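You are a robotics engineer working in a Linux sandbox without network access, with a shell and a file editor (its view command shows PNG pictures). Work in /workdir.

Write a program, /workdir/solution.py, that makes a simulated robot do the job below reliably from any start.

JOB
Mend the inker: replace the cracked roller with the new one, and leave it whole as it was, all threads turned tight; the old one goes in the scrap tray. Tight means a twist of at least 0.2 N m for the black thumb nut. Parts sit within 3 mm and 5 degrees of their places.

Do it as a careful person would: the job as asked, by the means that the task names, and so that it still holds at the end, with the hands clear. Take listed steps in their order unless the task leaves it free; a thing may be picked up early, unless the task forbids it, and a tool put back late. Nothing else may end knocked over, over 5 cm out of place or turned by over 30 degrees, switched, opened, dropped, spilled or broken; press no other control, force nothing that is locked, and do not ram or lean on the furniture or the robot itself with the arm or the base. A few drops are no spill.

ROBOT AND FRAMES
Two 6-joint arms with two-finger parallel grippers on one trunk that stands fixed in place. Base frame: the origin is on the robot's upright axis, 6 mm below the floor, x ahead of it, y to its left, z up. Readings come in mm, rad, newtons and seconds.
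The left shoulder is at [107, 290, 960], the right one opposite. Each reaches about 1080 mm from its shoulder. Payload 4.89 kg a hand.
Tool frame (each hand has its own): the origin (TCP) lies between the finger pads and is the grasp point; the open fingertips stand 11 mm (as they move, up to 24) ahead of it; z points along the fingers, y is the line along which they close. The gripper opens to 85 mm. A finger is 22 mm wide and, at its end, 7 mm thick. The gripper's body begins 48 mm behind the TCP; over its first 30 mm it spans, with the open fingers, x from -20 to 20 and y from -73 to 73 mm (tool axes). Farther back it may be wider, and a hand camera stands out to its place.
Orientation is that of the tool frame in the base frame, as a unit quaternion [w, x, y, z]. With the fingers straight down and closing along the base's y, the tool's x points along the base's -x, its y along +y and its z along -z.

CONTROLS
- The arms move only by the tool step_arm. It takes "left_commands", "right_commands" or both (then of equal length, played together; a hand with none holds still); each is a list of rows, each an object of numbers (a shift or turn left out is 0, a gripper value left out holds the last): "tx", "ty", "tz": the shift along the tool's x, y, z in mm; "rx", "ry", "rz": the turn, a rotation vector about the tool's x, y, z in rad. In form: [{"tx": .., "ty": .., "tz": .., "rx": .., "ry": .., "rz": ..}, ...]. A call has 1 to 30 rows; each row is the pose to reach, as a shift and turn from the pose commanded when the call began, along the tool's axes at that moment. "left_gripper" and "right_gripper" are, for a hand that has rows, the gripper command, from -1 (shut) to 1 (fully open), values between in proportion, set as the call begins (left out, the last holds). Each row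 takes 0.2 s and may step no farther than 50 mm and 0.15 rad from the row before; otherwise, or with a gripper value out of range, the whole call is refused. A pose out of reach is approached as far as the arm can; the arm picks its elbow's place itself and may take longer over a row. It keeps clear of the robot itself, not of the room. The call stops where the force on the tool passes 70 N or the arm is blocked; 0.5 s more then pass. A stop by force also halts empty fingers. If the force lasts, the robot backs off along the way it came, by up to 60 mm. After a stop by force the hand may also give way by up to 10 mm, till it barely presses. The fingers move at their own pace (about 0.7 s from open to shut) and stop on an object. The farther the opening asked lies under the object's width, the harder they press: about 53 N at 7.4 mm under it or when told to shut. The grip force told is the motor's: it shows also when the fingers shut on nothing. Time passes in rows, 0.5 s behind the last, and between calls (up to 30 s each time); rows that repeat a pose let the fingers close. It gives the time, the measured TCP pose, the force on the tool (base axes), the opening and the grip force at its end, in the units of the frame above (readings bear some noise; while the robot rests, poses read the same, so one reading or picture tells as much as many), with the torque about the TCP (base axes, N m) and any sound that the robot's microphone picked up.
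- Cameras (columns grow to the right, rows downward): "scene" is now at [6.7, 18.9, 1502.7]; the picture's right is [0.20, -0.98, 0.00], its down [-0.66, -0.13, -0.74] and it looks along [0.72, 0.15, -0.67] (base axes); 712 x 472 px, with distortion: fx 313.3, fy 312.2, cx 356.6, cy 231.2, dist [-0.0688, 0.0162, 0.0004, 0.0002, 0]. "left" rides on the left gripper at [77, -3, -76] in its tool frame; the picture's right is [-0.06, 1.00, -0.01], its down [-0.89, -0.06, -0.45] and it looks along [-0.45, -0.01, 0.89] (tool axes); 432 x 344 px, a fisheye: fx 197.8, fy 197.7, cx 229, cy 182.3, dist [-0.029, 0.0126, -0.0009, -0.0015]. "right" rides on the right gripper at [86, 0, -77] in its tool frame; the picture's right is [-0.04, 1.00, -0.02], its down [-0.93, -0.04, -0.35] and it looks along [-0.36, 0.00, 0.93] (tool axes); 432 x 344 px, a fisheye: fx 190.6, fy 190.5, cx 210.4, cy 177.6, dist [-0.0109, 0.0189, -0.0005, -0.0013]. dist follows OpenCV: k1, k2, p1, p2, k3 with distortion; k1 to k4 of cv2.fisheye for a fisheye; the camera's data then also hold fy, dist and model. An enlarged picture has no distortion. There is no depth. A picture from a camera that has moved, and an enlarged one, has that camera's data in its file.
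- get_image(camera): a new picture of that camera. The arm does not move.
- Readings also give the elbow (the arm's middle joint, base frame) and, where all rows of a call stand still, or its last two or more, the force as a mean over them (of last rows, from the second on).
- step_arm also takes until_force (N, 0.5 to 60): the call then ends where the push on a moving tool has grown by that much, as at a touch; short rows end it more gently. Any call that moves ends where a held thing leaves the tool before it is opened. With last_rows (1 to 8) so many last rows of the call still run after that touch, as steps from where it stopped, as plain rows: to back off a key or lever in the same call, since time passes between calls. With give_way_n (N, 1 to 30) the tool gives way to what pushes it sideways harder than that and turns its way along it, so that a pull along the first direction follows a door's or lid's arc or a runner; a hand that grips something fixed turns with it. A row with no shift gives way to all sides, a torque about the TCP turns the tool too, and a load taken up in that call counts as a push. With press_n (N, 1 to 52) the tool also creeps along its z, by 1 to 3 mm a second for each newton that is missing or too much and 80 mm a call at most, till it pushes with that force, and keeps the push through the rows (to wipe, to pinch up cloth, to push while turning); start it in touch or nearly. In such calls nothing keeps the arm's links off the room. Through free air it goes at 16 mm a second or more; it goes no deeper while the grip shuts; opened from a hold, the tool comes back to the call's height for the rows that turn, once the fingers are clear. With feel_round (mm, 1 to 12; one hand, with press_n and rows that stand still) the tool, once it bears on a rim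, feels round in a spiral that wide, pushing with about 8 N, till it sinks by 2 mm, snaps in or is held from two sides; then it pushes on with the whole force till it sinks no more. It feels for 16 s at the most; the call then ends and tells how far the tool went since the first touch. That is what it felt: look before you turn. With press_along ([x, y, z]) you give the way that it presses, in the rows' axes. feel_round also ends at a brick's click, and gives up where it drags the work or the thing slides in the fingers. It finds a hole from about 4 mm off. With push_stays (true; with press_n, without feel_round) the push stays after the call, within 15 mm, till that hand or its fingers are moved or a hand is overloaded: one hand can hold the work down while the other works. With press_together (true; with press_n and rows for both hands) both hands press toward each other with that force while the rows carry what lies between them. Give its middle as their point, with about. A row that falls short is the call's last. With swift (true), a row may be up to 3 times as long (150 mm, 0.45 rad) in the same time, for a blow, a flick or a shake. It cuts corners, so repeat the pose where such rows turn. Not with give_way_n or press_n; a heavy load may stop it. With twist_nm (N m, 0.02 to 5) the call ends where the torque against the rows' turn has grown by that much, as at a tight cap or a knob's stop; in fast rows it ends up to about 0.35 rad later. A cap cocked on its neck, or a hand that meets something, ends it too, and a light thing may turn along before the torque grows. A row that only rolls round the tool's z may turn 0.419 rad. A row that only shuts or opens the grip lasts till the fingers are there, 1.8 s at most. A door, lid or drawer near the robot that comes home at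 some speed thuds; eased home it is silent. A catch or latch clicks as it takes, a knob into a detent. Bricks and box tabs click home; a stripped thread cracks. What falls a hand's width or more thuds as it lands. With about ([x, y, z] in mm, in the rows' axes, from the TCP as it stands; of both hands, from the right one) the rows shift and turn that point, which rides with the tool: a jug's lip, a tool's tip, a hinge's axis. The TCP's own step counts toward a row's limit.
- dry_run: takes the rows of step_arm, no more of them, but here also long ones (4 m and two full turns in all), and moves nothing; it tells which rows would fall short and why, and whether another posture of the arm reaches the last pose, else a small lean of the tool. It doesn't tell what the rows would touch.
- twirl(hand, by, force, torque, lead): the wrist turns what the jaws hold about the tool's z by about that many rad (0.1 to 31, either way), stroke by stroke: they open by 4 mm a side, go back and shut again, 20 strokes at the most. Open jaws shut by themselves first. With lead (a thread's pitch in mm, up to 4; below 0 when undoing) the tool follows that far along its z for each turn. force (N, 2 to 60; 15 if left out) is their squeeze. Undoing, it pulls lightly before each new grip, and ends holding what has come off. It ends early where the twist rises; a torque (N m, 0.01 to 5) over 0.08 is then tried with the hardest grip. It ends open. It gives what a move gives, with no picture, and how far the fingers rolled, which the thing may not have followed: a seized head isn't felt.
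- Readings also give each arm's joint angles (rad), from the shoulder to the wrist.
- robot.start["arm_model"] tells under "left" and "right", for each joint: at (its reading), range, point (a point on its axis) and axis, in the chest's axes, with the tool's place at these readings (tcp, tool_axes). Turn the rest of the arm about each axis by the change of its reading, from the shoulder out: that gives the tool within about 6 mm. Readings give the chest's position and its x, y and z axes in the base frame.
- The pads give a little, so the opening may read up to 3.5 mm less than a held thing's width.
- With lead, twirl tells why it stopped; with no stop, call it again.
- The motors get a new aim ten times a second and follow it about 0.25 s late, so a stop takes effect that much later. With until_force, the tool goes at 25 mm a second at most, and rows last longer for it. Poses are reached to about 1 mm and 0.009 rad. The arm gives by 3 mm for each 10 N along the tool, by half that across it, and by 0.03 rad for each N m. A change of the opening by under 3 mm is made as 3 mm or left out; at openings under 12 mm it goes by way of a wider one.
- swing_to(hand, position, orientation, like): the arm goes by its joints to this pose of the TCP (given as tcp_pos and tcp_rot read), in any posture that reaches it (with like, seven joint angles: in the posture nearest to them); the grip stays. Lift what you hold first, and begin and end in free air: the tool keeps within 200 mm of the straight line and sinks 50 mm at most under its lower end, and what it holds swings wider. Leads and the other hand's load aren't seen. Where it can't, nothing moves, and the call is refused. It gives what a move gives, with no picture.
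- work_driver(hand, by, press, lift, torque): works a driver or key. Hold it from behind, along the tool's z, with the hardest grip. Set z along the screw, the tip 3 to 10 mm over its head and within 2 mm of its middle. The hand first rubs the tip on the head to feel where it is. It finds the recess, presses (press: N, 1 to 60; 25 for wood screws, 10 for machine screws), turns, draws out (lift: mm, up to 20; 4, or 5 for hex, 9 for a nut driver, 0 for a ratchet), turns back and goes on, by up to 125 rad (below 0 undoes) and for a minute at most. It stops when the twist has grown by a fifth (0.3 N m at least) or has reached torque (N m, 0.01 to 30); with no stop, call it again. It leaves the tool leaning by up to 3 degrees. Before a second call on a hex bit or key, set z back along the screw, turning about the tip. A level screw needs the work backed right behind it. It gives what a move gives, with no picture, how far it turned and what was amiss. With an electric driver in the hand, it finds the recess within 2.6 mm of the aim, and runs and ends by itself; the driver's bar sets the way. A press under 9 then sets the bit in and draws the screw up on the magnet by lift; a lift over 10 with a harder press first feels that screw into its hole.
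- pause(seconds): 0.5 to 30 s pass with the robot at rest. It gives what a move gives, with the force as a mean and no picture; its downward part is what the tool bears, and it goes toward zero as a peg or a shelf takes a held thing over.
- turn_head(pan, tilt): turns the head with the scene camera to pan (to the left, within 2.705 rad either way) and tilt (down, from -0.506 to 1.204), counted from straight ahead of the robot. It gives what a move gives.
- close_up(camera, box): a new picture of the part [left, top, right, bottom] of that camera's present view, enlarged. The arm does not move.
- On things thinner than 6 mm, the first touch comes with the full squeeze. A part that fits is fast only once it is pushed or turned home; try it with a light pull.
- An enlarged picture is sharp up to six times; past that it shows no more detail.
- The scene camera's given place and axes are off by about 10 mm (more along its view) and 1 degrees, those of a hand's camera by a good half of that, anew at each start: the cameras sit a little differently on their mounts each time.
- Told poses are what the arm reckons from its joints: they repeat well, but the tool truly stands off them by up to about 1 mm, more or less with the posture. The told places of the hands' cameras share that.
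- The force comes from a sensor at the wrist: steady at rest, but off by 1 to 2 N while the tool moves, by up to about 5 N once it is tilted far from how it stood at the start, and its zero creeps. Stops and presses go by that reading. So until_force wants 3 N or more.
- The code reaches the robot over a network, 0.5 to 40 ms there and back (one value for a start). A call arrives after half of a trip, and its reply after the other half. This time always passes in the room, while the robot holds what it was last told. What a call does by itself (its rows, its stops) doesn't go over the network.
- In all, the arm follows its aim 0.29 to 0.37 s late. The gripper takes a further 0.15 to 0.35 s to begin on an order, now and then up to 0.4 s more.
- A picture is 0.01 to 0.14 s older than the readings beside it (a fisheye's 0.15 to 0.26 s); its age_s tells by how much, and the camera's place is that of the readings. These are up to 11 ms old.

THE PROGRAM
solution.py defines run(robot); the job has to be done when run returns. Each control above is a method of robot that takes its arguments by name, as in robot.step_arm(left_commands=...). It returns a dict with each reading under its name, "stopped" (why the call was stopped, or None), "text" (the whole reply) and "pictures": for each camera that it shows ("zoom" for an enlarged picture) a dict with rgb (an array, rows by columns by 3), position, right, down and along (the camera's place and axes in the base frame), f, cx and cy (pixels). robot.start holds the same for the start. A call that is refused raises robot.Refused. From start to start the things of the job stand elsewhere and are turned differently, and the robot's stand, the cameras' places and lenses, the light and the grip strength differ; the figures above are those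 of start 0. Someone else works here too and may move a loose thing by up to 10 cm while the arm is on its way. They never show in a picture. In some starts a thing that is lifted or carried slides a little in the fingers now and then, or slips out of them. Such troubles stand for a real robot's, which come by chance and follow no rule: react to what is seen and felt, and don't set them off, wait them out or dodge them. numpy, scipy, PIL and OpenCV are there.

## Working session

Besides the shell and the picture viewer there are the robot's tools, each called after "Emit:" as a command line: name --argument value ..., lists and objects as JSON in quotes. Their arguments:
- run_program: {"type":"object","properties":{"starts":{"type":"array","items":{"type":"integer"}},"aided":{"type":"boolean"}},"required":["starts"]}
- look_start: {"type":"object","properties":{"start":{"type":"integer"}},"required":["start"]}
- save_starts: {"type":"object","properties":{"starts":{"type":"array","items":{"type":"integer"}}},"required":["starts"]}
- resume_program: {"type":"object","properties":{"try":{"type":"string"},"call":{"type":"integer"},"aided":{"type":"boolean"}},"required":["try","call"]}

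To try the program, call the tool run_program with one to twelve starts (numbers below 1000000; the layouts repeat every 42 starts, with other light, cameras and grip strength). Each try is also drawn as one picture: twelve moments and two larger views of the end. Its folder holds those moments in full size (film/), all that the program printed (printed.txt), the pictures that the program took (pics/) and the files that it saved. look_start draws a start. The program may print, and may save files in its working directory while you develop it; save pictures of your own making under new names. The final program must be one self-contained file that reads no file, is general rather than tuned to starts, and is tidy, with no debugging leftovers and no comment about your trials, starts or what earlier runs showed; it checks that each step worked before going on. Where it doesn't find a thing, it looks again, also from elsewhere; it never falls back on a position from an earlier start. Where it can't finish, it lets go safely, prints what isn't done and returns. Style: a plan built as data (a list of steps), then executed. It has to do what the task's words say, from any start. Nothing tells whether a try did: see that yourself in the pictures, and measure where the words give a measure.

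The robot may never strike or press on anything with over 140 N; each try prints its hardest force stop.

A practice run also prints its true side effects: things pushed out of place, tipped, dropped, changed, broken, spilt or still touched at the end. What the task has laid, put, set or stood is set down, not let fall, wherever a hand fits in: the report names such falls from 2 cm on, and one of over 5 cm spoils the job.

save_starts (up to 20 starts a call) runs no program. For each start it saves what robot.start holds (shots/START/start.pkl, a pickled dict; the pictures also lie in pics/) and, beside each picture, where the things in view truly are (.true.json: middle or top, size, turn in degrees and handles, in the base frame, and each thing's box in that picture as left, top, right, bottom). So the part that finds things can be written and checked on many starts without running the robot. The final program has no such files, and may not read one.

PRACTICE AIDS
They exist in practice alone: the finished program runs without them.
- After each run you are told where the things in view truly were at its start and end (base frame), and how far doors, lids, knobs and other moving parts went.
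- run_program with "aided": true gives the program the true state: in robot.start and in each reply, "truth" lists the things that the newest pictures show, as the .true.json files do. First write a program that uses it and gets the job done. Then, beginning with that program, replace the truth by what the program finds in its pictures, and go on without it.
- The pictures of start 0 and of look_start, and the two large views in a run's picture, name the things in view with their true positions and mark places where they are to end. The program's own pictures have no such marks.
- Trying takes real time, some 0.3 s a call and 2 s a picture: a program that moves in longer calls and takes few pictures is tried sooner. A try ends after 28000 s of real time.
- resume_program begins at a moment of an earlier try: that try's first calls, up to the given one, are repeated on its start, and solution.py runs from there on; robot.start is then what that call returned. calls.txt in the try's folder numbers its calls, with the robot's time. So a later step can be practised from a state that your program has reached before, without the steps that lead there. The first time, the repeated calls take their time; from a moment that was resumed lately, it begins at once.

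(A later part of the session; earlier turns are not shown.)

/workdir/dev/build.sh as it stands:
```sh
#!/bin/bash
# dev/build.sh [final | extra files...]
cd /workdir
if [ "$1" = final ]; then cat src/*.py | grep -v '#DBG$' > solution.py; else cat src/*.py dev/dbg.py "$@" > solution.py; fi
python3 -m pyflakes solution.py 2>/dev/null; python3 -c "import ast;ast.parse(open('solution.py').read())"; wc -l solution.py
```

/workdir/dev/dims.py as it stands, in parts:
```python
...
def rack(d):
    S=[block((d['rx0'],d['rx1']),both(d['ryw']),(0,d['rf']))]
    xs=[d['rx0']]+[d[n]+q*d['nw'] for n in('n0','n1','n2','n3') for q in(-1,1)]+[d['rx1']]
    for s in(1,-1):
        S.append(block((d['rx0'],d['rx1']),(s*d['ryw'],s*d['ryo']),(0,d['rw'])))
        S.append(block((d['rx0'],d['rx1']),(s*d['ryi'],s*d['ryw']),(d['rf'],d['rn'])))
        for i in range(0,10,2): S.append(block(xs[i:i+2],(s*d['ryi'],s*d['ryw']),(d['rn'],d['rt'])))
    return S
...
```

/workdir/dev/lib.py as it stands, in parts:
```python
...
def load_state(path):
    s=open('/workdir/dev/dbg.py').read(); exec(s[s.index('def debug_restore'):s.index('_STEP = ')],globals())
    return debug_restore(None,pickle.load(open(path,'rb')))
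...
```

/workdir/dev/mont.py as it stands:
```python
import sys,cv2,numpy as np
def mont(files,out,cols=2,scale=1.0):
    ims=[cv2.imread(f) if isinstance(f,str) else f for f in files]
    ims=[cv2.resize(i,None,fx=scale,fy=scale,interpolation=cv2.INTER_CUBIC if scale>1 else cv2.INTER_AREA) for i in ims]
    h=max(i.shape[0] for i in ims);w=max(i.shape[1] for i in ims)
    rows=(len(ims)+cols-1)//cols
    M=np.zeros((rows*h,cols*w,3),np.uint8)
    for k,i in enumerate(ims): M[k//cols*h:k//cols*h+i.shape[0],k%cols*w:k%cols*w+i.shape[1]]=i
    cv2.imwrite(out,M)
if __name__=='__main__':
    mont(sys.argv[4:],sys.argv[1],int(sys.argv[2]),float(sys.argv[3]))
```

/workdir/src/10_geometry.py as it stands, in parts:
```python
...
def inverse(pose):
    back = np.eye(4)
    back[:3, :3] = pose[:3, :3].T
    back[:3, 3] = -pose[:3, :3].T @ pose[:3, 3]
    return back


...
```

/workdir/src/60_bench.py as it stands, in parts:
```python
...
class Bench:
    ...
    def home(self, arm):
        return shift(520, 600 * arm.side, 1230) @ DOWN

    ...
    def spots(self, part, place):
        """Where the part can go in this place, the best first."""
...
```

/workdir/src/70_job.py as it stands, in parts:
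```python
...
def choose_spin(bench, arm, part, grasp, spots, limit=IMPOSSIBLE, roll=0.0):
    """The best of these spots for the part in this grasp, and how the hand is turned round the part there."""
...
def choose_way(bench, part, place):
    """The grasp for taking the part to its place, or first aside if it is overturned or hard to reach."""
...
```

```bash
cd /workdir && awk '/^STEP 0/,/^STEP 2/' runs/029_start137/log.txt | grep -v -E 'pull|view' | grep -E -A1 'route|choice|STEP' | cut -c1-230; sed -n 90,112p runs/028_start137/calls.txt | tr '\n' ';'; ls runs/028_start137/pics | head -60 | tr '\n' ' '
```

```text
STEP 0 left nut aside calls 54 wall 59 cpu 10
  choice 2.43 ('right', array([-0.  ,  0.  , 18.37,  0.  , -0.  ,  0.  ]), array([ 0.,  0., 25.]))
  route 2.6 0.0 [[-189, -482, 490], [-189, -482, 490], [0, 90, 254], [0, 90, 254]]
    #55 100.0 r 22 {'gripper': 0.02} [824.1 -80.1 993.3] err [-0.33 -0.07 -0.37] 0.006 F [ 0.7 -0.3 -0.6] M [ 0.04  0.11 -0.01] w 44.0 0.0  
--
  route 4.8 0.6 [[1, 90, 232], [1, 90, 255], [-36, 177, 255], [-7, 204, 95], [-180, 165, 95], [-180, 165, 46]]
    #93 190.0 r 17 {} [663.7  31.  834.6] err [-0.26  0.31 -0.19] 0.007 F [ 0.6  0.4 -1.2] M [-0.06  0.12  0.  ] w 27.6 35.8  
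--
STEP 1 right nut aside calls 102 wall 142 cpu 13
  choice 1.53 ('right', array([-0.  ,  0.  , 18.37,  0.  , -0.  ,  0.  ]), array([ 0.,  0., 15.]))
  route 2.5 0.0 [[-179, 166, 79], [-179, 166, 235], [0, -90, 254], [0, -90, 254]]
    #103 209.5 r 30 {'gripper': 0.02} [ 777.4 -232.3  992.2] err [0.5  0.35 0.08] 0.005 F [ 0.4  0.1 -0.6] M [-0.04  0.09 -0.01] w 43.6 0.0  
--
  route 4.8 0.0 [[1, -90, 232], [1, -90, 255], [1, -185, 255], [1, -185, 180], [-180, -135, 180], [-180, -135, 46]]
    #142 302.4 r 15 {} [ 601.5 -262.7  893.2] err [-0.    0.03 -0.43] 0.005 F [0.6 0.7 0.1] M [-0.11  0.11  0.02] w 26.8 36.3  
--
STEP 2 bridge aside calls 151 wall 246 cpu 16
90 183.9 s step_arm;91 185.2 s step_arm;92 186.8 s step_arm;93 192.3 s step_arm;94 193.4 s pause;95 195.1 s step_arm;96 197.0 s step_arm;97 204.1 s step_arm;98 205.6 s step_arm;99 205.7 s get_image;100 210.2 s step_arm;101 211.3 s pause;102 211.3 s get_image;103 216.0 s step_arm;104 220.8 s step_arm;105 223.0 s step_arm;106 224.0 s pause;107 224.0 s close_up;108 228.5 s step_arm;109 229.5 s pause;110 229.5 s close_up;111 235.8 s step_arm;112 236.8 s pause;000_left.json 000_left.png 000_right.json 000_right.png 000_scene.json 000_scene.png 006_scene.json 006_scene.png 009_scene.json 009_scene.png 010_zoom.json 010_zoom.png 012_left.json 012_left.png 016_zoom.json 016_zoom.png 019_zoom.json 019_zoom.png 023_zoom.json 023_zoom.png 026_zoom.json 026_zoom.png 030_left.json 030_left.png 034_left.json 034_left.png 039_right.json 039_right.png 043_zoom.json 043_zoom.png 046_zoom.json 046_zoom.png 050_zoom.json 050_zoom.png 053_zoom.json 053_zoom.png 057_right.json 057_right.png 061_right.json 061_right.png 065_zoom.json 065_zoom.png 069_zoom.json 069_zoom.png 121_scene.json 121_scene.png 124_left.json 124_left.png 130_zoom.json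 130_zoom.png 133_zoom.json 133_zoom.png 137_zoom.json 137_zoom.png 140_zoom.json 140_zoom.png 146_left.json 146_left.png 152_right.json 152_right.png 
```

```bash
cd /workdir && python3 dev/drops.py | grep nut | cut -c1-150
```

```text
nut aside NAT  013_start34 [-120.   60.  123.] ?
nut aside NAT  016_start5 [-119.   60.  166.] [-122.   60.    9.] 0
nut aside NAT  019_start15 [-120.   45.   46.] [-115.   45.    8.] yaw 144.0 tilt 0
nut aside NAT  019_start6 [-119.  -47.  126.] [-118.  -45.    7.] yaw 164.0 tilt 0
nut aside NAT  020_start21 [-12.  88. 250.] LOST
nut aside NAT  022_start5 [ 73. 165. 195.] [ 93. 175.  15.] yaw 213.0 tilt 90
nut aside NAT  022_start9 [-120.  -91.   45.] [-123. -131.    8.] yaw 255.0 tilt 180
nut aside NAT  023_start76 [-51.  71. 380.] LOST
nut aside test 020_start19 [-17.  89. 232.] LOST
nut aside test 020_start22 [-56.  67. 231.] LOST
nut aside test 020_start26 [-63.  75. 232.] LOST
nut aside test 020_start28 [-121.   45.   27.] [-120.   45.    8.] yaw 209.0 tilt 0
nut aside test 020_start28 [ -8. -82. 231.] LOST
nut aside test 020_start30 [-81.  71. 232.] [-106.  232.    9.] yaw 56.0 tilt 180
nut aside test 022_start1 [  -1. -114.  232.] [ -28. -171.   10.] yaw -79.0 tilt 180
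nut aside test 022_start16 [-101.   93.  231.] [-152.  131.    8.] yaw -11.0 tilt 0
nut aside test 022_start25 [ -1.  93. 231.] LOST
nut aside test 022_start27 [-86. 150. 231.] [-82. 152.   7.] yaw -69.0 tilt 0
nut aside test 022_start29 [-101. -123.  273.] [-220.   76.    8.] yaw -64.0 tilt 180
nut aside test 022_start38 [  1. 147. 232.] [  1. 148.   7.] yaw 249.0 tilt 0
nut aside test 022_start5 [  0. 120. 232.] [ 84. 156.   8.] yaw 214.0 tilt 180
nut aside test 022_start7 [   1. -142.  205.] ?
nut aside test 026_start106 [ -61. -158.  161.] [ -73. -165.   16.] yaw 43.0 tilt 90
nut aside test 026_start111 [-56. 182. 131.] [-148.  281.   15.] yaw 60.0 tilt 90
nut aside test 026_start113 [-121. -135.   29.] [-126. -140.    8.] yaw 267.0 tilt 0
nut aside test 026_start114 [-198.   16.  143.] [-211.  -88.    9.] yaw 249.0 tilt 180
nut aside test 027_start114 [-172.    3.  238.] [-173.    4.    9.] yaw 222.0 tilt 0
nut aside test 027_start118 [ -0. -96. 238.] [ -0. -97. 203.] yaw -81.0 tilt 0
nut aside test 027_start119 [ -8. 197. 133.] [ -9. 197.  14.] yaw -46.0 tilt 0
nut aside test 027_start120 [-120. -135.   27.] [-120. -134.    6.] yaw 175.0 tilt 0
nut aside test 027_start123 [-120. -136.   77.] [-117. -128.    8.] yaw -11.0 tilt 0
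nut inker NAT  016_start5 [-132.  -60.  245.] [-131.  -59.    8.] 0
nut inker NAT  019_start4 [-17. -89. 250.] [-39.  40.  22.] yaw 89.0 tilt 0
nut inker NAT  023_start75 [-121.  -15.   58.] [-117.  -13.    8.] yaw -41.0 tilt 0
nut inker NAT  024_start104 [ -35. -126.  235.] [-237. -107.    8.] yaw 57.0 tilt 180
nut inker NAT  024_start105 [  -8. -207.   98.] [ -69. -167.    7.] yaw 248.0 tilt 0
nut inker NAT  024_start76 [-110.  -97.  191.] [-142.  -99.    9.] yaw 260.0 tilt 0
nut inker NAT  027_start114 [ -0.  92. 207.] ?
nut inker test 020_start18 [  2.  86. 212.] [ -0.  85. 182.] yaw 156.0 tilt 0
nut inker test 020_start18 [-103.  143.  272.] [-157.  346.    9.]  
nut inker test 022_start1 [ -25. -145.  216.] [-185. -173.    9.] yaw -26.0 tilt 0
nut inker test 022_start16 [ -0. 112. 213.] [ 91. 105.   8.] yaw -76.0 tilt 0
nut inker test 022_start35 [  2. -98. 239.] [ -0. -96. 205.] yaw 187.0 tilt 0
nut inker test 022_start38 [-88.  69. 185.] [-88.  69.   8.] yaw -6.0 tilt 0
nut inker test 026_start109 [-59. 194. 194.] [-60. 183.   9.] yaw -45.0 tilt 0
nut inker test 026_start109 [   1. -123.  237.] [ -22. -203.   17.] yaw -56.0 tilt 90
nut inker test 026_start112 [ -1.  85. 212.] [ -2.  85. 180.] yaw -57.0 tilt 28
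nut inker test 026_start117 [-101. -141.  136.] [-100. -141.    7.] yaw 10.0 tilt 0
```

```bash
cd /workdir && cat src/30_arm.py; sed -n 262,395p src/60_bench.py
```

```text
# ---------------------------------------------------------------- the arms

UPPER_ARM, FOREARM, WRIST_ACROSS, WRIST_LINK, TOOL_LENGTH, ARM_OFFSET = 425.0, 392.0, 127.0, 100.0, 242.0, 134.0
ROLL_LIMIT = 2.93
ROW_KEYS = ("tx", "ty", "tz", "rx", "ry", "rz")


class Arm:
    """One arm: its geometry, its readings and its moves. on_bump is told when it meets something unforeseen."""

    def __init__(self, robot, name, on_bump):
        self.robot, self.name, self.side, self.on_bump = robot, name, SIDE[name], on_bump
        start = robot.start
        self.base = np.add(start["chest position"], start["arm_model"][name]["point"][0])
        self.note(start)
        self.aim = self.pose

    def note(self, reply):
        w, x, y, z = reply[self.name + "_tcp_rot"]
        self.pose = shift(*reply[self.name + "_tcp_pos"]) @ turn(*Rotation.from_quat([x, y, z, w]).as_rotvec())
        self.force = np.array(reply[self.name + "_ft_force"], float)
        self.moment = np.array(reply[self.name + "_moment"], float)
        self.opening = float(reply[self.name + "_gripper_width"])
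        self.squeeze = float(reply[self.name + "_gripper_force"])
        self.stopped = reply["stopped"]
        self.reply = reply  #DBG

    def posture(self, tool):
        """Spare reach, wrist roll and the links (end, end, radius) with the tool at this pose."""
        along = tool[:3, 2]
        wrist = tool[:3, 3] - TOOL_LENGTH * along
        x, y, _ = wrist - self.base
        pan = np.arctan2(y, x) + self.side * np.arcsin(min(1.0, ARM_OFFSET / np.hypot(x, y)))
        out, across = np.array([np.cos(pan), np.sin(pan), 0]), np.array([-np.sin(pan), np.cos(pan), 0])
        link = unit(np.cross(along, across))
        knuckle = wrist - WRIST_LINK * link
        cuff = knuckle + WRIST_ACROSS * self.side * across
        far, high = (cuff - self.base) @ out, cuff[2] - self.base[2]
        span = np.hypot(far, high)
        bend = np.arccos(np.clip((UPPER_ARM ** 2 + span ** 2 - FOREARM ** 2) / (2 * UPPER_ARM * span), -1, 1))
        lift = np.arctan2(high, far) + bend
        elbow = self.base + UPPER_ARM * (np.cos(lift) * out + np.sin(lift) * UP)
        roll = np.arctan2(link @ tool[:3, 1], -link @ tool[:3, 0])
        links = [(elbow, cuff, 45), (cuff + 25 * self.side * across, knuckle, 45),
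                 (knuckle - 25 * link, wrist, 44), (wrist, tool[:3, 3] - 125 * along, 40)]
        return UPPER_ARM + FOREARM - span, roll, np.array([[*a, *b, radius] for a, b, radius in links])

    def within_reach(self, tool):
        """This pose, drawn toward the shoulder till the arm reaches it."""
        while self.posture(tool)[0] < 12 and np.linalg.norm((self.base - tool[:3, 3])[:2]) > 400:
            tool = shift(*5 * unit((self.base - tool[:3, 3]) * [1, 1, 0])) @ tool
        return tool

    def send(self, steps, opening=None, **options):
        """One call; each step is a shift and a turn from the pose last aimed at."""
        rows = [dict(zip(ROW_KEYS, map(float, np.round(step, 5)))) for step in steps]
        if opening is not None:
            options[self.name + "_gripper"] = float(np.clip(opening / 42.5 - 1, -1, 1))
        try:
            self.note(self.robot.step_arm(**{self.name + "_commands": rows}, **options))
        except self.robot.Refused as refusal:
            raise Trouble(f"a move of the {self.name} arm was refused: {refusal}") from refusal
        touched = self.stopped and "as was asked" in self.stopped
        if touched:
            line = np.linspace([np.zeros(6), *steps[:-1]], steps, 50).reshape(-1, 6)
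            steps = [line[np.linalg.norm(apply(self.aim, line[:, :3]) - self.pose[:3, 3], axis=1).argmin()]]
        self.aim = self.aim @ nudge(steps[-1])
        debug_call(self, rows, options)  #DBG
        if self.stopped and not touched or not close(self.aim, self.pose, 15, 0.08):
            self.aim, reason = self.pose, self.stopped or "fell short of its aim"
            if "force" in reason or "blocked" in reason:
                self.on_bump(self)
            raise Trouble(f"the {self.name} arm {reason}")

    def way(self, start, goal, pace=40.0):
        """Poses along a straight line, easing in and out, with the wrist rolling inside its range."""
        rolls = [self.posture(pose)[1] for pose in (start, goal)]
        first, last = start @ turn(z=-rolls[0]), goal @ turn(z=-rolls[1])
        count = int(np.ceil(1.25 * max(gap(start, goal)[0] / pace, gap(start, goal)[1] / 0.145, 0.1)))
        while True:
            shares = np.arange(count + 1) / count
            shares -= 0.25 * np.sin(2 * np.pi * shares) / (2 * np.pi)
            poses = [between(first, last, s) @ turn(z=rolls[0] + s * (rolls[1] - rolls[0])) for s in shares]
            if max(gap(a, b)[1] for a, b in zip(poses, poses[1:])) < 0.148:
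                return poses[1:]
            count += 1

    def travel(self, *goals, opening=None, pace=40.0, **guard):
        """Move through free air by way of these poses."""
        for stops in (goals, goals[-1:]):
            poses = [pose for leg in zip((self.aim, *stops), stops) for pose in self.way(*leg, pace)] + [goals[-1]]
            for first in range(0, len(poses), 30):
                back = inverse(self.aim)
                self.send([motion(back @ pose) for pose in poses[first:first + 30]], opening, **guard)
                if self.stopped:
                    self.on_bump(self)
                    raise Trouble(f"the {self.name} hand touched something on its way")
            if close(self.aim, self.pose, 3.5, 0.03):
                return
            self.aim = self.pose
        raise Trouble(f"the {self.name} arm fell short of its aim")

    def feel(self, force, *legs):
        """Go by these legs (pose, mm a row) till something pushes back; tells whether it did."""
        steps, last = [], self.aim
        for goal, pace in legs:
            count = int(max(gap(last, goal)[0] / pace, gap(last, goal)[1] / 0.1)) + 1
            steps += [motion(inverse(self.aim) @ between(last, goal, (i + 1) / count)) for i in range(count)]
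            last = goal
        self.send(steps[::-1][::len(steps) // 31 + 1][::-1], until_force=force)
        return bool(self.stopped)

    def screw(self, hold, angle, rise=0.0, pace=0.41, opening=None):
        """Turn about the axis of a nut that lies at hold in the hand; anticlockwise from above is positive."""
        axis, centre = hold[:3, 2], hold[:3, 3]
        if abs(axis[2]) > 0.9998:
            axis = -UP
        else:
            pace = min(pace, 0.145)
        count = int(abs(angle) / pace) + 1
        rows = [0] * (3 if opening else 0) + [1] * count
        for first in range(0, len(rows), 30):
            shares = np.cumsum(rows[first:first + 30]) / count
            self.send([np.r_[centre - apply(turn(*s * angle * axis), centre) + s * rise * axis, s * angle * axis]
                       for s in shares], opening)

    def twist(self, hold):
        """The torque about the upright through what lies at hold in the hand."""
        return (self.moment - np.cross(self.pose[:3, :3] @ hold[:3, 3], self.force) / 1000)[2]

    def rise(self, height, rows=1, opening=None):
        self.send([np.r_[height * self.aim[2, :3], 0, 0, 0]] * rows, opening)

    def grip(self, opening):
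        self.rise(0.0, opening=opening)

    def rest(self):
        self.note(self.robot.pause(seconds=0.5))

    # Looking at the parts

    def nearby(self, part):
        return [thing for thing in self.things(part) if thing.distance(part.extent(part.pose)).min() < 120]

    def confirm(self, arm, part):
        """Look at a part that lies before the hand and correct its pose; tells whether it is there."""
        view = self.look(arm.name, part.extent(part.pose, 16))
        others, believed = self.fingers(arm) + self.nearby(part), part.pose
        poses = [believed, *search(view, part, [believed], grid((12, 12, 0), 1), 1, others, keep=2)]
        score = best_fit(view, part, poses, part.loose, others, judge=certainty)
        debug("  confirm", part.name, round(score, 2), motion(inverse(believed) @ part.pose) * [1, 1, 1, 57, 57, 57], part.pose[:3, 3], debug_truth(part.name, part.pose[:3, 3]))  #DBG
        debug_view(view, [part], others, f"{part.name} {score:.2f}")  #DBG
        there = score > 0.7 * part.sure
        if not there:
            part.pose = believed
        return there

    def confirm_tray(self, arm, needed):
        """Whether the hand's camera sees red on this share of the place where the tray is taken to be."""
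        view = self.look(arm.name)
        floor = Placed(Body(self.tray.body.solids[0]), self.tray.pose)
        shown = covered(view, [floor]) & ~covered(view, [*self.fingers(arm), *self.parts.values()], 4)
        share = np.sum(red_pixels(view, 0.16)[shown]) / max(shown.sum(), 1)
        debug("  tray red", round(share, 2), shown.sum(), self.tray.pose[:3, 3], debug_truth("tray"))  #DBG
        debug_view(view, [self.tray], self.fingers(arm), f"tray {share:.2f}")  #DBG
        return share > needed

    def sight(self, arm, part, hold, spot):
        """How the part lies in the hand, and where the same picture shows its spot."""
        goal = spot.pose
        for reach, tilt, step in ((14, 0.3, 1), (44, 0.9, 2)):
            part.pose = arm.pose @ hold
            corners = [part.extent(pose, reach) for pose in (part.pose, raised(goal, spot.depth))]
            view = self.look(arm.name, np.vstack(corners))
            if not part.fills(arm):
                raise Trouble(f"the {part.name} left the hand")
            fingers = self.fingers(arm)
            tilts = [arm.pose @ placed(turn(y=a) @ hold, hold[:3, 3]) for a in np.arange(-tilt, tilt + 0.01, 0.05)]
            offsets = grid((reach, 0, 10 * step), step) @ arm.pose[:3, :3].T
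            poses = [arm.pose @ hold, *search(view, part, tilts, offsets, step, fingers, keep=2 * step)]
            score = best_fit(view, part, poses, part.gripped, fingers, judge=certainty)
            debug("  in hand", part.name, round(score, 2), motion(inverse(arm.pose @ hold) @ part.pose) * [1, 1, 1, 57, 57, 57], part.pose[:3, 3], debug_truth(part.name, part.pose[:3, 3]))  #DBG
            debug_view(view, [part], fingers, f"held {score:.2f}")  #DBG
            if score > part.sure - 0.05:
                break
        if score < 0.3:
            raise Trouble(f"the {part.name} is not to be seen in the hand")
        if spot.holder in (self.frame, self.rack):
            holder = Placed(spot.holder.body, spot.holder.pose, spot.holder.scale)
            fit([(view, [holder], [*fingers, *self.parts.values()])], {holder: (1.5, 1.5, 0.5, 0, 0, 0.004, 0)})
            goal = holder.pose @ inverse(spot.holder.pose) @ goal
            debug("  holder", round(support(view, holder, [*fingers, *self.parts.values()]), 2), motion(inverse(spot.holder.pose) @ holder.pose) * [1, 1, 1, 57, 57, 57])  #DBG
            debug_view(view, [part, holder], [*fingers, *self.parts.values()], f"held {score:.2f}")  #DBG
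        return inverse(arm.pose) @ part.pose, goal

    # Finding a part that was moved or dropped

    def find(self, part):
        """Follow one lead after the other, till a hand's camera is sure of the part."""
        last, results = levelled(part.pose), []
        for point in self.leads(part):
            if all(np.linalg.norm(point - tried) > 30 for _, _, tried in results):
                results.append((0.0, last, point))
                with suppress(Trouble):
                    results[-1] = (*self.examine(copy(part), placed(last, point)), point)
                if results[-1][0] > part.sure:
                    break
        score, pose, _ = max(results, key=lambda r: r[0])
        if score < 0.7 * part.sure:
            raise Trouble(f"the {part.name} is not to be found")
        part.settle(pose)
        part.spot, part.stray = Spot(part.pose, None, 0.0), True
        for seat in self.seats_for(part):
            x, y, z = (pose - seat.pose)[:3, 3]
            if np.hypot(x, y) < 5 and -5 < z < seat.depth and not part.lie:
                part.spot = seat._replace(depth=seat.depth - z)
        debug("  found", part.name, round(score, 2), pose[:3, 3], np.degrees(rotvec(pose)), part.lie, part.spot.depth, debug_truth(part.name, pose[:3, 3]))  #DBG

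    def leads(self, part):
        """Points on which the part may rest: its seats, and what has changed since the first survey."""
        last, table = part.pose[:3, 3], self.frame.pose[2, 3]
        top = self.frame.at(z=BRIDGE_TOP if isinstance(part, Nut) else FRAME_TOP)[2, 3]
        seats = [at_height(seat.pose, top if seat.holder is self.frame else table + 20)[:3, 3]
                 for seat in self.seats_for(part)]
        seats.sort(key=lambda seat: np.hypot(*(seat - last)[:2]))
        yield from (seat for seat in seats if np.hypot(*(seat - last)[:2]) < 20)
        size = 2 * np.prod(np.ptp(part.hull_points(), axis=0)[:2])
        excused = self.first_places + self.parts_but(part)
        for camera, tool, before in self.lookouts:
            if camera in HANDS:
                self.go(self.arms[camera], tool, 85, limit=np.inf)
            else:
                self.park(*self.arms.values())
            patches = self.table.changes(before, self.look(camera), excused)
            patches.sort(key=lambda patch: abs(np.log(patch[1] / size)) + np.hypot(*(patch[0] - last)[:2]) / 150)
            debug("  patches", camera, [(p[:2].round(), a) for p, a in patches[:6]], debug_truth(part.name, last))  #DBG
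            yield from (middle + 4 * UP for middle, area in patches[:3] if area > 0.04 * size)
        loose = [other.pose[:3, 3] for other in self.parts_but(part) if not other.spot.holder]
        yield from [np.r_[point[:2], table + 4] for point in (last, *loose)] + seats

    def viewpoints(self, part, point):
        """Ways to look at this point, the best first: the cost, the hand, its pose and the line of sight."""
        options, things = [], self.things(part) + [Placed(self.hood.body, self.hood.pose, 1.08 * self.hood.scale)]
        bearings, leans, distances = (0, -0.7, 0.7, -1.4, 1.4), (0, 0.3, 0.6), (130, 200, 280)
        for arm, bearing, lean, distance in product(self.arms.values(), bearings, leans, distances):
            tool = placed(self.frame.pose, point) @ turn(z=bearing) @ turn(y=-lean) @ DOWN @ shift(-50, 0, -distance)
            line = (tool @ self.lenses[arm.name])[:3, 3] - point
            ray = point + np.linspace(0.2, 0.9, 15)[:, None] * line
            hidden = np.minimum(self.frame.distance(ray), self.table.distance(ray)[0]).min() < 8
            options.append((self.crowding(arm, tool, 85, things) + distance / 100 + lean + 4 * hidden,
                            arm, tool, unit(line)))
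        return sorted((option for option in options if option[0] < 12), key=lambda option: option[0])

    def examine(self, part, ground):
        """Look for the part round the origin of ground, from two sides; gives the best pose with its certainty."""
        guesses = [(part.rests(ground, lie, part.yaws), grid((60, 60, 0), 3)) for lie in part.lies]
        for seat in self.seats_for(part):
            if np.hypot(*(seat.pose - ground)[:2, 3]) < 45:
                heights = block((0,), (0,), np.arange(0, seat.depth + 5, 2))
                guesses.append(([seat.pose @ turn(x=a) for a in np.arange(-0.3, 0.31, 0.05)], heights))
        middles = np.array([guesses[i][0][0][:3, 3] for i in (0, -1)])
        options, span = self.viewpoints(part, middles.mean(axis=0)), 45 + 0.8 * part.hull_points().max()
        corners = [middle + block(both(span), both(span), both(20)) for middle in middles]
        first, arm, line = self.look_from(options, part, np.vstack(corners))
        view, _, others = first
        poses = [pose for poses, offsets in guesses for pose in search(view, part, poses, offsets, 3, others, keep=3)]
        score = best_fit(view, part, poses, part.astray, others, (8, 4, 2, 1.2), certainty)
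        debug("  examine", ground[:3, 3], round(score, 2), part.pose[:3, 3], np.degrees(rotvec(part.pose)))  #DBG
        debug_view(view, [part], others, f"examine {score:.2f}")  #DBG
        if score < 0.5 * part.sure:
            return score, part.pose
        options.sort(key=lambda option: option[0] + (option[1] is not arm) + 25 * max(option[3] @ line, 0.75))
```

```bash
cd /workdir && ls runs/028_start137/film; python3 - <<'EOF'
import cv2,numpy as np
a=cv2.imread('/workdir/runs/028_start137/pics/121_scene.png'); b=cv2.imread('/workdir/runs/029_start137/map.png'); print(a.shape,b.shape)
a=cv2.resize(a,None,fx=1.7,fy=1.7,interpolation=cv2.INTER_CUBIC); b=cv2.resize(b,(a.shape[1],int(b.shape[0]*a.shape[1]/b.shape[1])))
cv2.imwrite('/tmp/v.png',np.vstack([a,b]))
EOF
```

```text
00_0s.png
01_19s.png
02_52s.png
03_102s.png
04_132s.png
05_179s.png
06_221s.png
07_287s.png
08_351s.png
09_462s.png
10_520s.png
11_614s.png
(472, 712, 3) (169, 843, 3)
```

View /tmp/v.png

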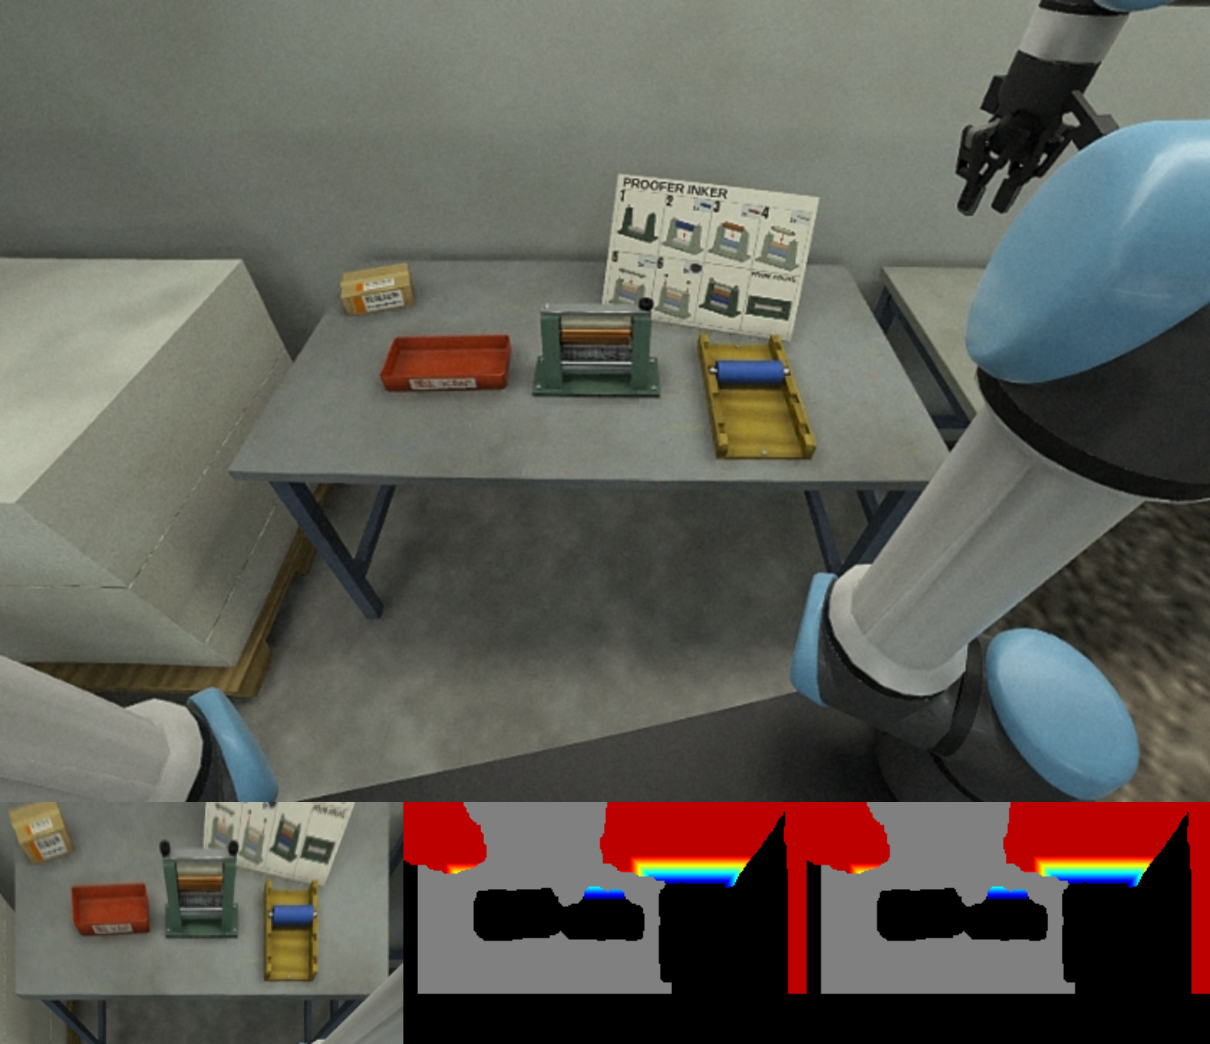

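```bash
cd /workdir && cat > solution.py <<'EOF'
def run(robot):
    s = robot.start
    print(s["text"][:900])
    for i in range(4):
        r = robot.get_image(camera="scene")
        print(r.get("time"), [(t["name"], t.get("centre"), t.get("tilt")) for t in r.get("truth", []) if "nut" in t["name"]])
        r = robot.get_image(camera="right")
        print(r.get("time"), [(t["name"], t.get("centre"), t.get("tilt")) for t in r.get("truth", []) if "nut" in t["name"]])
        r = robot.pause(seconds=0.5)
        print([l for l in r["text"].split("\n") if "sound" in l or "thud" in l])
    raise RuntimeError("probe only")
EOF
```

```text
(no output)
```

Emit:
resume_program --try "028_start137" --call 93 --aided true

```text
start 137: the program crashed; ended at 197 s after 12 calls; force stops 0; side effects: iu nut0 on the floor; picture: runs/030_start137/film.png
truly, at the start (base frame, mm): cream rider roller middle [805.0, -168.0, 887.0], turned -102.0 degrees; copper roller middle [805.0, -168.0, 855.0], turned -102.0 degrees; new roller middle [729.0, -458.0, 776.0], turned -102.0 degrees; aluminium bridge middle [805.0, -168.0, 906.0], turned -102.0 degrees; black thumb nut middle [824.0, -80.0, 924.0], turned -102.0 degrees; black thumb nut middle [787.0, -256.0, 924.0], turned -102.0 degrees; cracked roller middle [805.0, -168.0, 815.0], turned -102.0 degrees; scrap tray inside top [886.0, 124.0, 745.0], turned -99.0 degrees
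truly, at the end (base frame, mm): cream rider roller middle [805.0, -168.0, 887.0], turned -102.0 degrees; copper roller middle [805.0, -168.0, 855.0], turned -102.0 degrees; new roller middle [729.0, -458.0, 776.0], turned -102.0 degrees; aluminium bridge middle [805.0, -168.0, 906.0], turned -102.0 degrees; black thumb nut middle [664.0, 1400.0, 15.0], turned -57.0 degrees; black thumb nut middle [787.0, -256.0, 924.0], turned -102.0 degrees; cracked roller middle [805.0, -168.0, 815.0], turned -102.0 degrees; scrap tray inside top [886.0, 124.0, 745.0], turned -99.0 degrees; scrap tray middle [886.0, 124.0, 762.0], turned -99.0 degrees
time: 192.3
left_tcp_pos: [519.7, 599.9, 1230.0]
left_tcp_rot: [0.0, -0.002, 1.0, -0.001]
left_ft_force: [0.0, -0.6, 0.2]
left_moment: [0.07, 0.02, 0.0]
left_gripper_width: 84.8
left_gripper_force: 0.0
left_joint angles: [-0.649, -0.016, 0.0, 1.363, 1.346, 1.569, -0.646]
left_elbow: [59.0, 410.0, 1385.0]
right_tcp_pos: [663.6, 30.9, 834.5]
right_tcp_rot: [-0.001, 0.998, 0.07, 0.002]
right_ft_force: [0.1, -0.2, 0.2]
right_moment: [0.04, 0.04, 0.01]
right_gripper_width: 0.0
right_gripper_force: 28.5
right_joint angles: [0.463, 0.771, 0.0, 1.3, 2.077, 1.569, -2.82]
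right_elbow: [322.1, -281.9, 1264.1]
right joints allow a turn about the tool's z of: [5.76, -0.175]
chest position: [-0.0, 0.0, 960.2]
chest axes: [[1.0, 0.0, 0.0], [0.0, 1.0, 0.0], [0.0, 0.0, 1.0]]
head pan, tilt: [-0.204, 0.75]
stopped in row 17 (right hand): the held thing left the tool; the commanded pose is now the measured
None [('black thumb nut', [627.0, 17.0, 755.0], 90), ('black thumb nut', [787.0, -256.0, 924.0], 0)]
None [('black thumb nut', [622.0, 16.0, 755.0], 90), ('black thumb nut', [787.0, -256.0, 924.0], 0)]
['heard: thud']
None [('black thumb nut', [501.0, 215.0, 265.0], 17), ('black thumb nut', [787.0, -256.0, 924.0], 0)]
None [('black thumb nut', [498.0, 277.0, 292.0], 119), ('black thumb nut', [787.0, -256.0, 924.0], 0)]
['heard: thud, thud, thud, thud']
None [('black thumb nut', [460.0, 1609.0, 65.0], 68), ('black thumb nut', [787.0, -256.0, 924.0], 0)]
None [('black thumb nut', [481.0, 1660.0, 76.0], 63), ('black thumb nut', [787.0, -256.0, 924.0], 0)]
[]
None [('black thumb nut', [567.0, 1549.0, 15.0], 90), ('black thumb nut', [787.0, -256.0, 924.0], 0)]
None [('black thumb nut', [571.0, 1543.0, 15.0], 90), ('black thumb nut', [787.0, -256.0, 924.0], 0)]
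[]
Traceback (most recent call last):
  File "solution.py", line 11, in run
    raise RuntimeError("probe only")
RuntimeError: probe only
```

```bash
cd /workdir && dev/build.sh && python3 dev/drops.py | grep NAT | grep -v "^nut" | cut -c1-130; grep -n "class Table" -A75 src/40_vision.py | cut -c1-140
```

```text
2182 solution.py
bridge aside NAT  016_start4 [ -0.   1. 226.] [  1.  -0. 175.] 6
bridge aside NAT  024_start83 [-109.   -1.   76.] [-111.    3.   14.] yaw -10.0 tilt 0
bridge inker NAT  022_start16 [-97.   3. 179.] [-84.  23.   5.]  
copper roller aside NAT  016_start6 [ -1.  -0. 192.] [ -0.   1. 110.] 3
copper roller aside NAT  019_start15 [ -2.   0. 169.] [  0.   1. 109.] yaw -5.0 tilt 62
copper roller aside NAT  019_start8 [ -3.   3. 168.] [  1.   0. 123.] yaw -6.0 tilt 28
copper roller aside NAT  024_start104 [-112.   -1.  135.] [-103.    1.   17.] yaw 0.0 tilt 15
copper roller aside NAT  026_start116 [  1.  -0. 179.] [  1.   0. 117.] yaw 1.0 tilt 73
copper roller inker NAT  022_start35 [ -89. -298.  246.] [ -91. -300.   39.] yaw -2.0 tilt 34
cracked roller tray NAT  027_start121 [-112.    4.  161.] ?
cream roller aside NAT  019_start17 [-161. -299.  227.] [-162. -285.   34.] yaw 0.0 tilt 141
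cream roller aside NAT  026_start117 [-142. -183.   82.] [-130. -160.   33.] yaw 21.0 tilt 21
cream roller inker NAT  016_start5 [ -85. -149.  250.] [-93. -61.  15.] 0
cream roller inker NAT  023_start83 [ -89. -167.  250.] LOST
cream roller inker NAT  024_start83 [-110.   -0.  136.] [-110.   -8.   13.] yaw -3.0 tilt 11
cream roller inker NAT  026_start106 [  0.  -0. 224.] LOST
new roller inker NAT  020_start20 [  -9. -302.  239.] [ -11. -302.   44.] yaw -1.0 tilt 13
new roller inker NAT  024_start83 [ -53. -215.  122.] [ -17. -262.   45.] yaw -10.0 tilt 44
new roller inker NAT  026_start106 [-118.    1.   93.] [-78. -34.  22.]  
275:class Table:
276-    """A map of the table round the inker: where it is bare, and how high other things stand."""
277-
278-    CELL = 5.0
279-
280-    def __init__(self, pose):
281-        self.pose = pose
282-        xs, ys = np.arange(-420, 421, self.CELL), np.arange(-700, 701, self.CELL)
283-        self.cells = apply(pose, block(xs, ys, (0,))).reshape(len(xs), len(ys), 3)
284-        self.corner = np.array([xs[0], ys[0]])
285-
286-    def seen_as(self, view, mask, height=0.0):
287-        """A picture's mask, laid on the map at this height."""
288-        return sample(mask.astype(np.float32), view.project(self.cells + height * UP), cv2.BORDER_CONSTANT) > 0.5
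289-
290-    def bare_pixels(self, view, known):
291-        """The pixels that show bare table: large, smooth regions in the table's colour."""
292-        tone = cv2.GaussianBlur(view.tone, (0, 0), 0.8)
293-        slope = np.sqrt(sum(cv2.Sobel(tone, -1, *order, scale=1 / 8) ** 2 for order in ((1, 0), (0, 1))).sum(axis=2))
294-        labels, _ = ndimage.label(ndimage.binary_opening((slope < 0.028) & ~covered(view, known), iterations=1))
295-        probes = view.project(apply(self.pose, grid((170, 420, 0), 20) - [50, 0, 0]))
296-        column, row = probes[view.inside(probes)].astype(int).T
297-        lit = view.rgb[row, column].max(axis=1) > 45
298-        votes = np.bincount(labels[row, column][lit], minlength=2)
299-        votes[0] = 0
300-        if votes.max() < 30:
301-            return np.zeros(labels.shape, bool)
302-        main = labels[row, column] == votes.argmax()
303-        off = tone - np.median(tone[row[main], column[main]], axis=0)
304-        level = off.mean(axis=2)
305-        alike = (np.abs(level) < 0.4) & (np.linalg.norm(off - level[..., None], axis=2) < 0.07)
306-        bare = np.isin(labels, np.flatnonzero(votes > 0.3 * votes.max())) & alike
307-        return ndimage.binary_dilation(bare, iterations=2, mask=alike)
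308-
309-    def carve(self, views, known, rack, tray):
310-        """What lies between a camera and bare table is free air, if the first view or two others say so."""
311-        masks = [self.bare_pixels(view, known) for view in views]
312-
313-        def votes(height, masks=masks):
314-            free = [self.seen_as(view, mask, height) for view, mask in zip(views, masks)]
315-            return np.sum([free[0], *free], axis=0)
316-
317-        rows = self.seen_as(views[0], masks[0])[:len(self.cells) // 2, 70:-70].mean(axis=1)
318-        front = self.corner[0] + self.CELL * max(np.flatnonzero(rows[:-25] < 0.25), default=0)
319-        depth = apply(inverse(self.pose), self.cells)[..., 0]
320-        self.top = (depth > front) & (self.seen_as(views[0], masks[0]).mean(axis=0) > 0.02)
321-        self.bare = ~ndimage.binary_opening(votes(0.0) < 2, np.ones((6, 6))) & self.top
322-        with_rack = [mask | own_pixels(view, rack) for view, mask in zip(views, masks)]
323-        blocked = votes(6.0, with_rack) < 2
324-        above = self.cells.reshape(-1, 3) + 30 * UP
325-        apart = np.min([thing.distance(above) for thing in (*known, tray.filled)], axis=0).reshape(depth.shape)
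326-        unknown = blocked & (depth > front + 5) & (apart > 20)
327-        labels, count = ndimage.label(ndimage.binary_opening(unknown, np.ones((6, 6))))
328-        self.heights, self.air = [], []
329-        for needed, clear in ((1, with_rack), (2, masks)):
330-            standing, tops = labels > 0, np.r_[0.0, np.full(count, 115.0)]
331-            shrunk = [ndimage.binary_erosion(mask, iterations=needed) for mask in clear]
332-            for height in np.arange(15.0, 286.0, 15.0):
333-                tops[labels[standing]] = max(height + 15, 115.0)
334-                standing = ndimage.binary_dilation(standing) & (labels > 0) & (votes(height, shrunk) < needed)
335-                standing = ndimage.binary_opening(standing, np.ones((2, 2)))
336-            heights = ndimage.grey_dilation(tops[labels], size=(3, 3))
337-            # Right behind the job's things no camera sees the table.
338-            self.heights.append(np.where(depth > 0, np.minimum(heights, 3 * (apart - 30)), heights))
339-            self.air.append(self.distance_map(self.heights[-1]))
340-
341-    def mark(self, point, radius, height):
342-        """Take note of a thing that stands round this point."""
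343-        thing = height * (np.linalg.norm((self.cells - point)[..., :2], axis=2) < radius)
344-        self.bare = self.bare & (thing <= 0)
345-        self.heights = [np.maximum(heights, thing) for heights in self.heights]
346-        self.air = [self.distance_map(heights) for heights in self.heights]
347-
348-    @staticmethod
349-    def distance_map(heights):
350-        solid = heights[::2, ::2, None] > np.arange(0.0, 460.0, 10.0)
```

```bash
cd /workdir && cat > dev/t30.py <<'EOF'
exec(open('/workdir/dev/lib.py').read())
def debug(*a): pass
for r in sys.argv[1:]:
    b=load_state(r+'/s00.pkl')
    for a in b.arms.values(): a.aim=a.pose=b.home(a)
    L=lambda p:(inverse(b.frame.pose)@p)[:2,3].round().astype(int).tolist()
    print(r,'tray',L(b.tray.pose),'rack',L(b.rack.pose),'scale',round(b.frame.scale,2))
    for name in ('left nut','right nut'):
        part=b.parts[name]; cost,arm,grasp,spin=choose_way(b,part,'aside')
        for s in b.spots(part,'aside')[:8]:
            print(' ',name,arm.name,L(s.pose),round(s.cost,2),round(choose_spin(b,arm,part,grasp,[s]).cost,2))
EOF
OMP_NUM_THREADS=1 python3 dev/t30.py runs/029_start137
```

```text
runs/029_start137 tray [18, 305] rack [-50, -300] scale 1.0
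  left nut right [-180, 165] 0.6 0.65
  left nut right [-180, 240] 0.69 0.75
  left nut right [-180, 315] 0.94 1.0
  left nut right [135, 135] 1.02 10000.0
  left nut right [165, 255] 1.2 10000.0
  left nut right [-105, 165] 1.23 1.32
  left nut right [-180, 390] 1.25 10000.0
  left nut right [195, 180] 1.28 10000.0
  right nut right [-180, -135] 0.62 0.68
  right nut right [120, -135] 0.92 18.48
  right nut right [-105, -135] 1.43 1.52
  right nut right [-120, -60] 1.63 1.68
  right nut right [-180, 135] 1.64 1.69
  right nut right [135, 135] 1.84 10000.0
  right nut right [-195, -60] 1.87 1.92
  right nut right [-120, 15] 1.97 2.03
```

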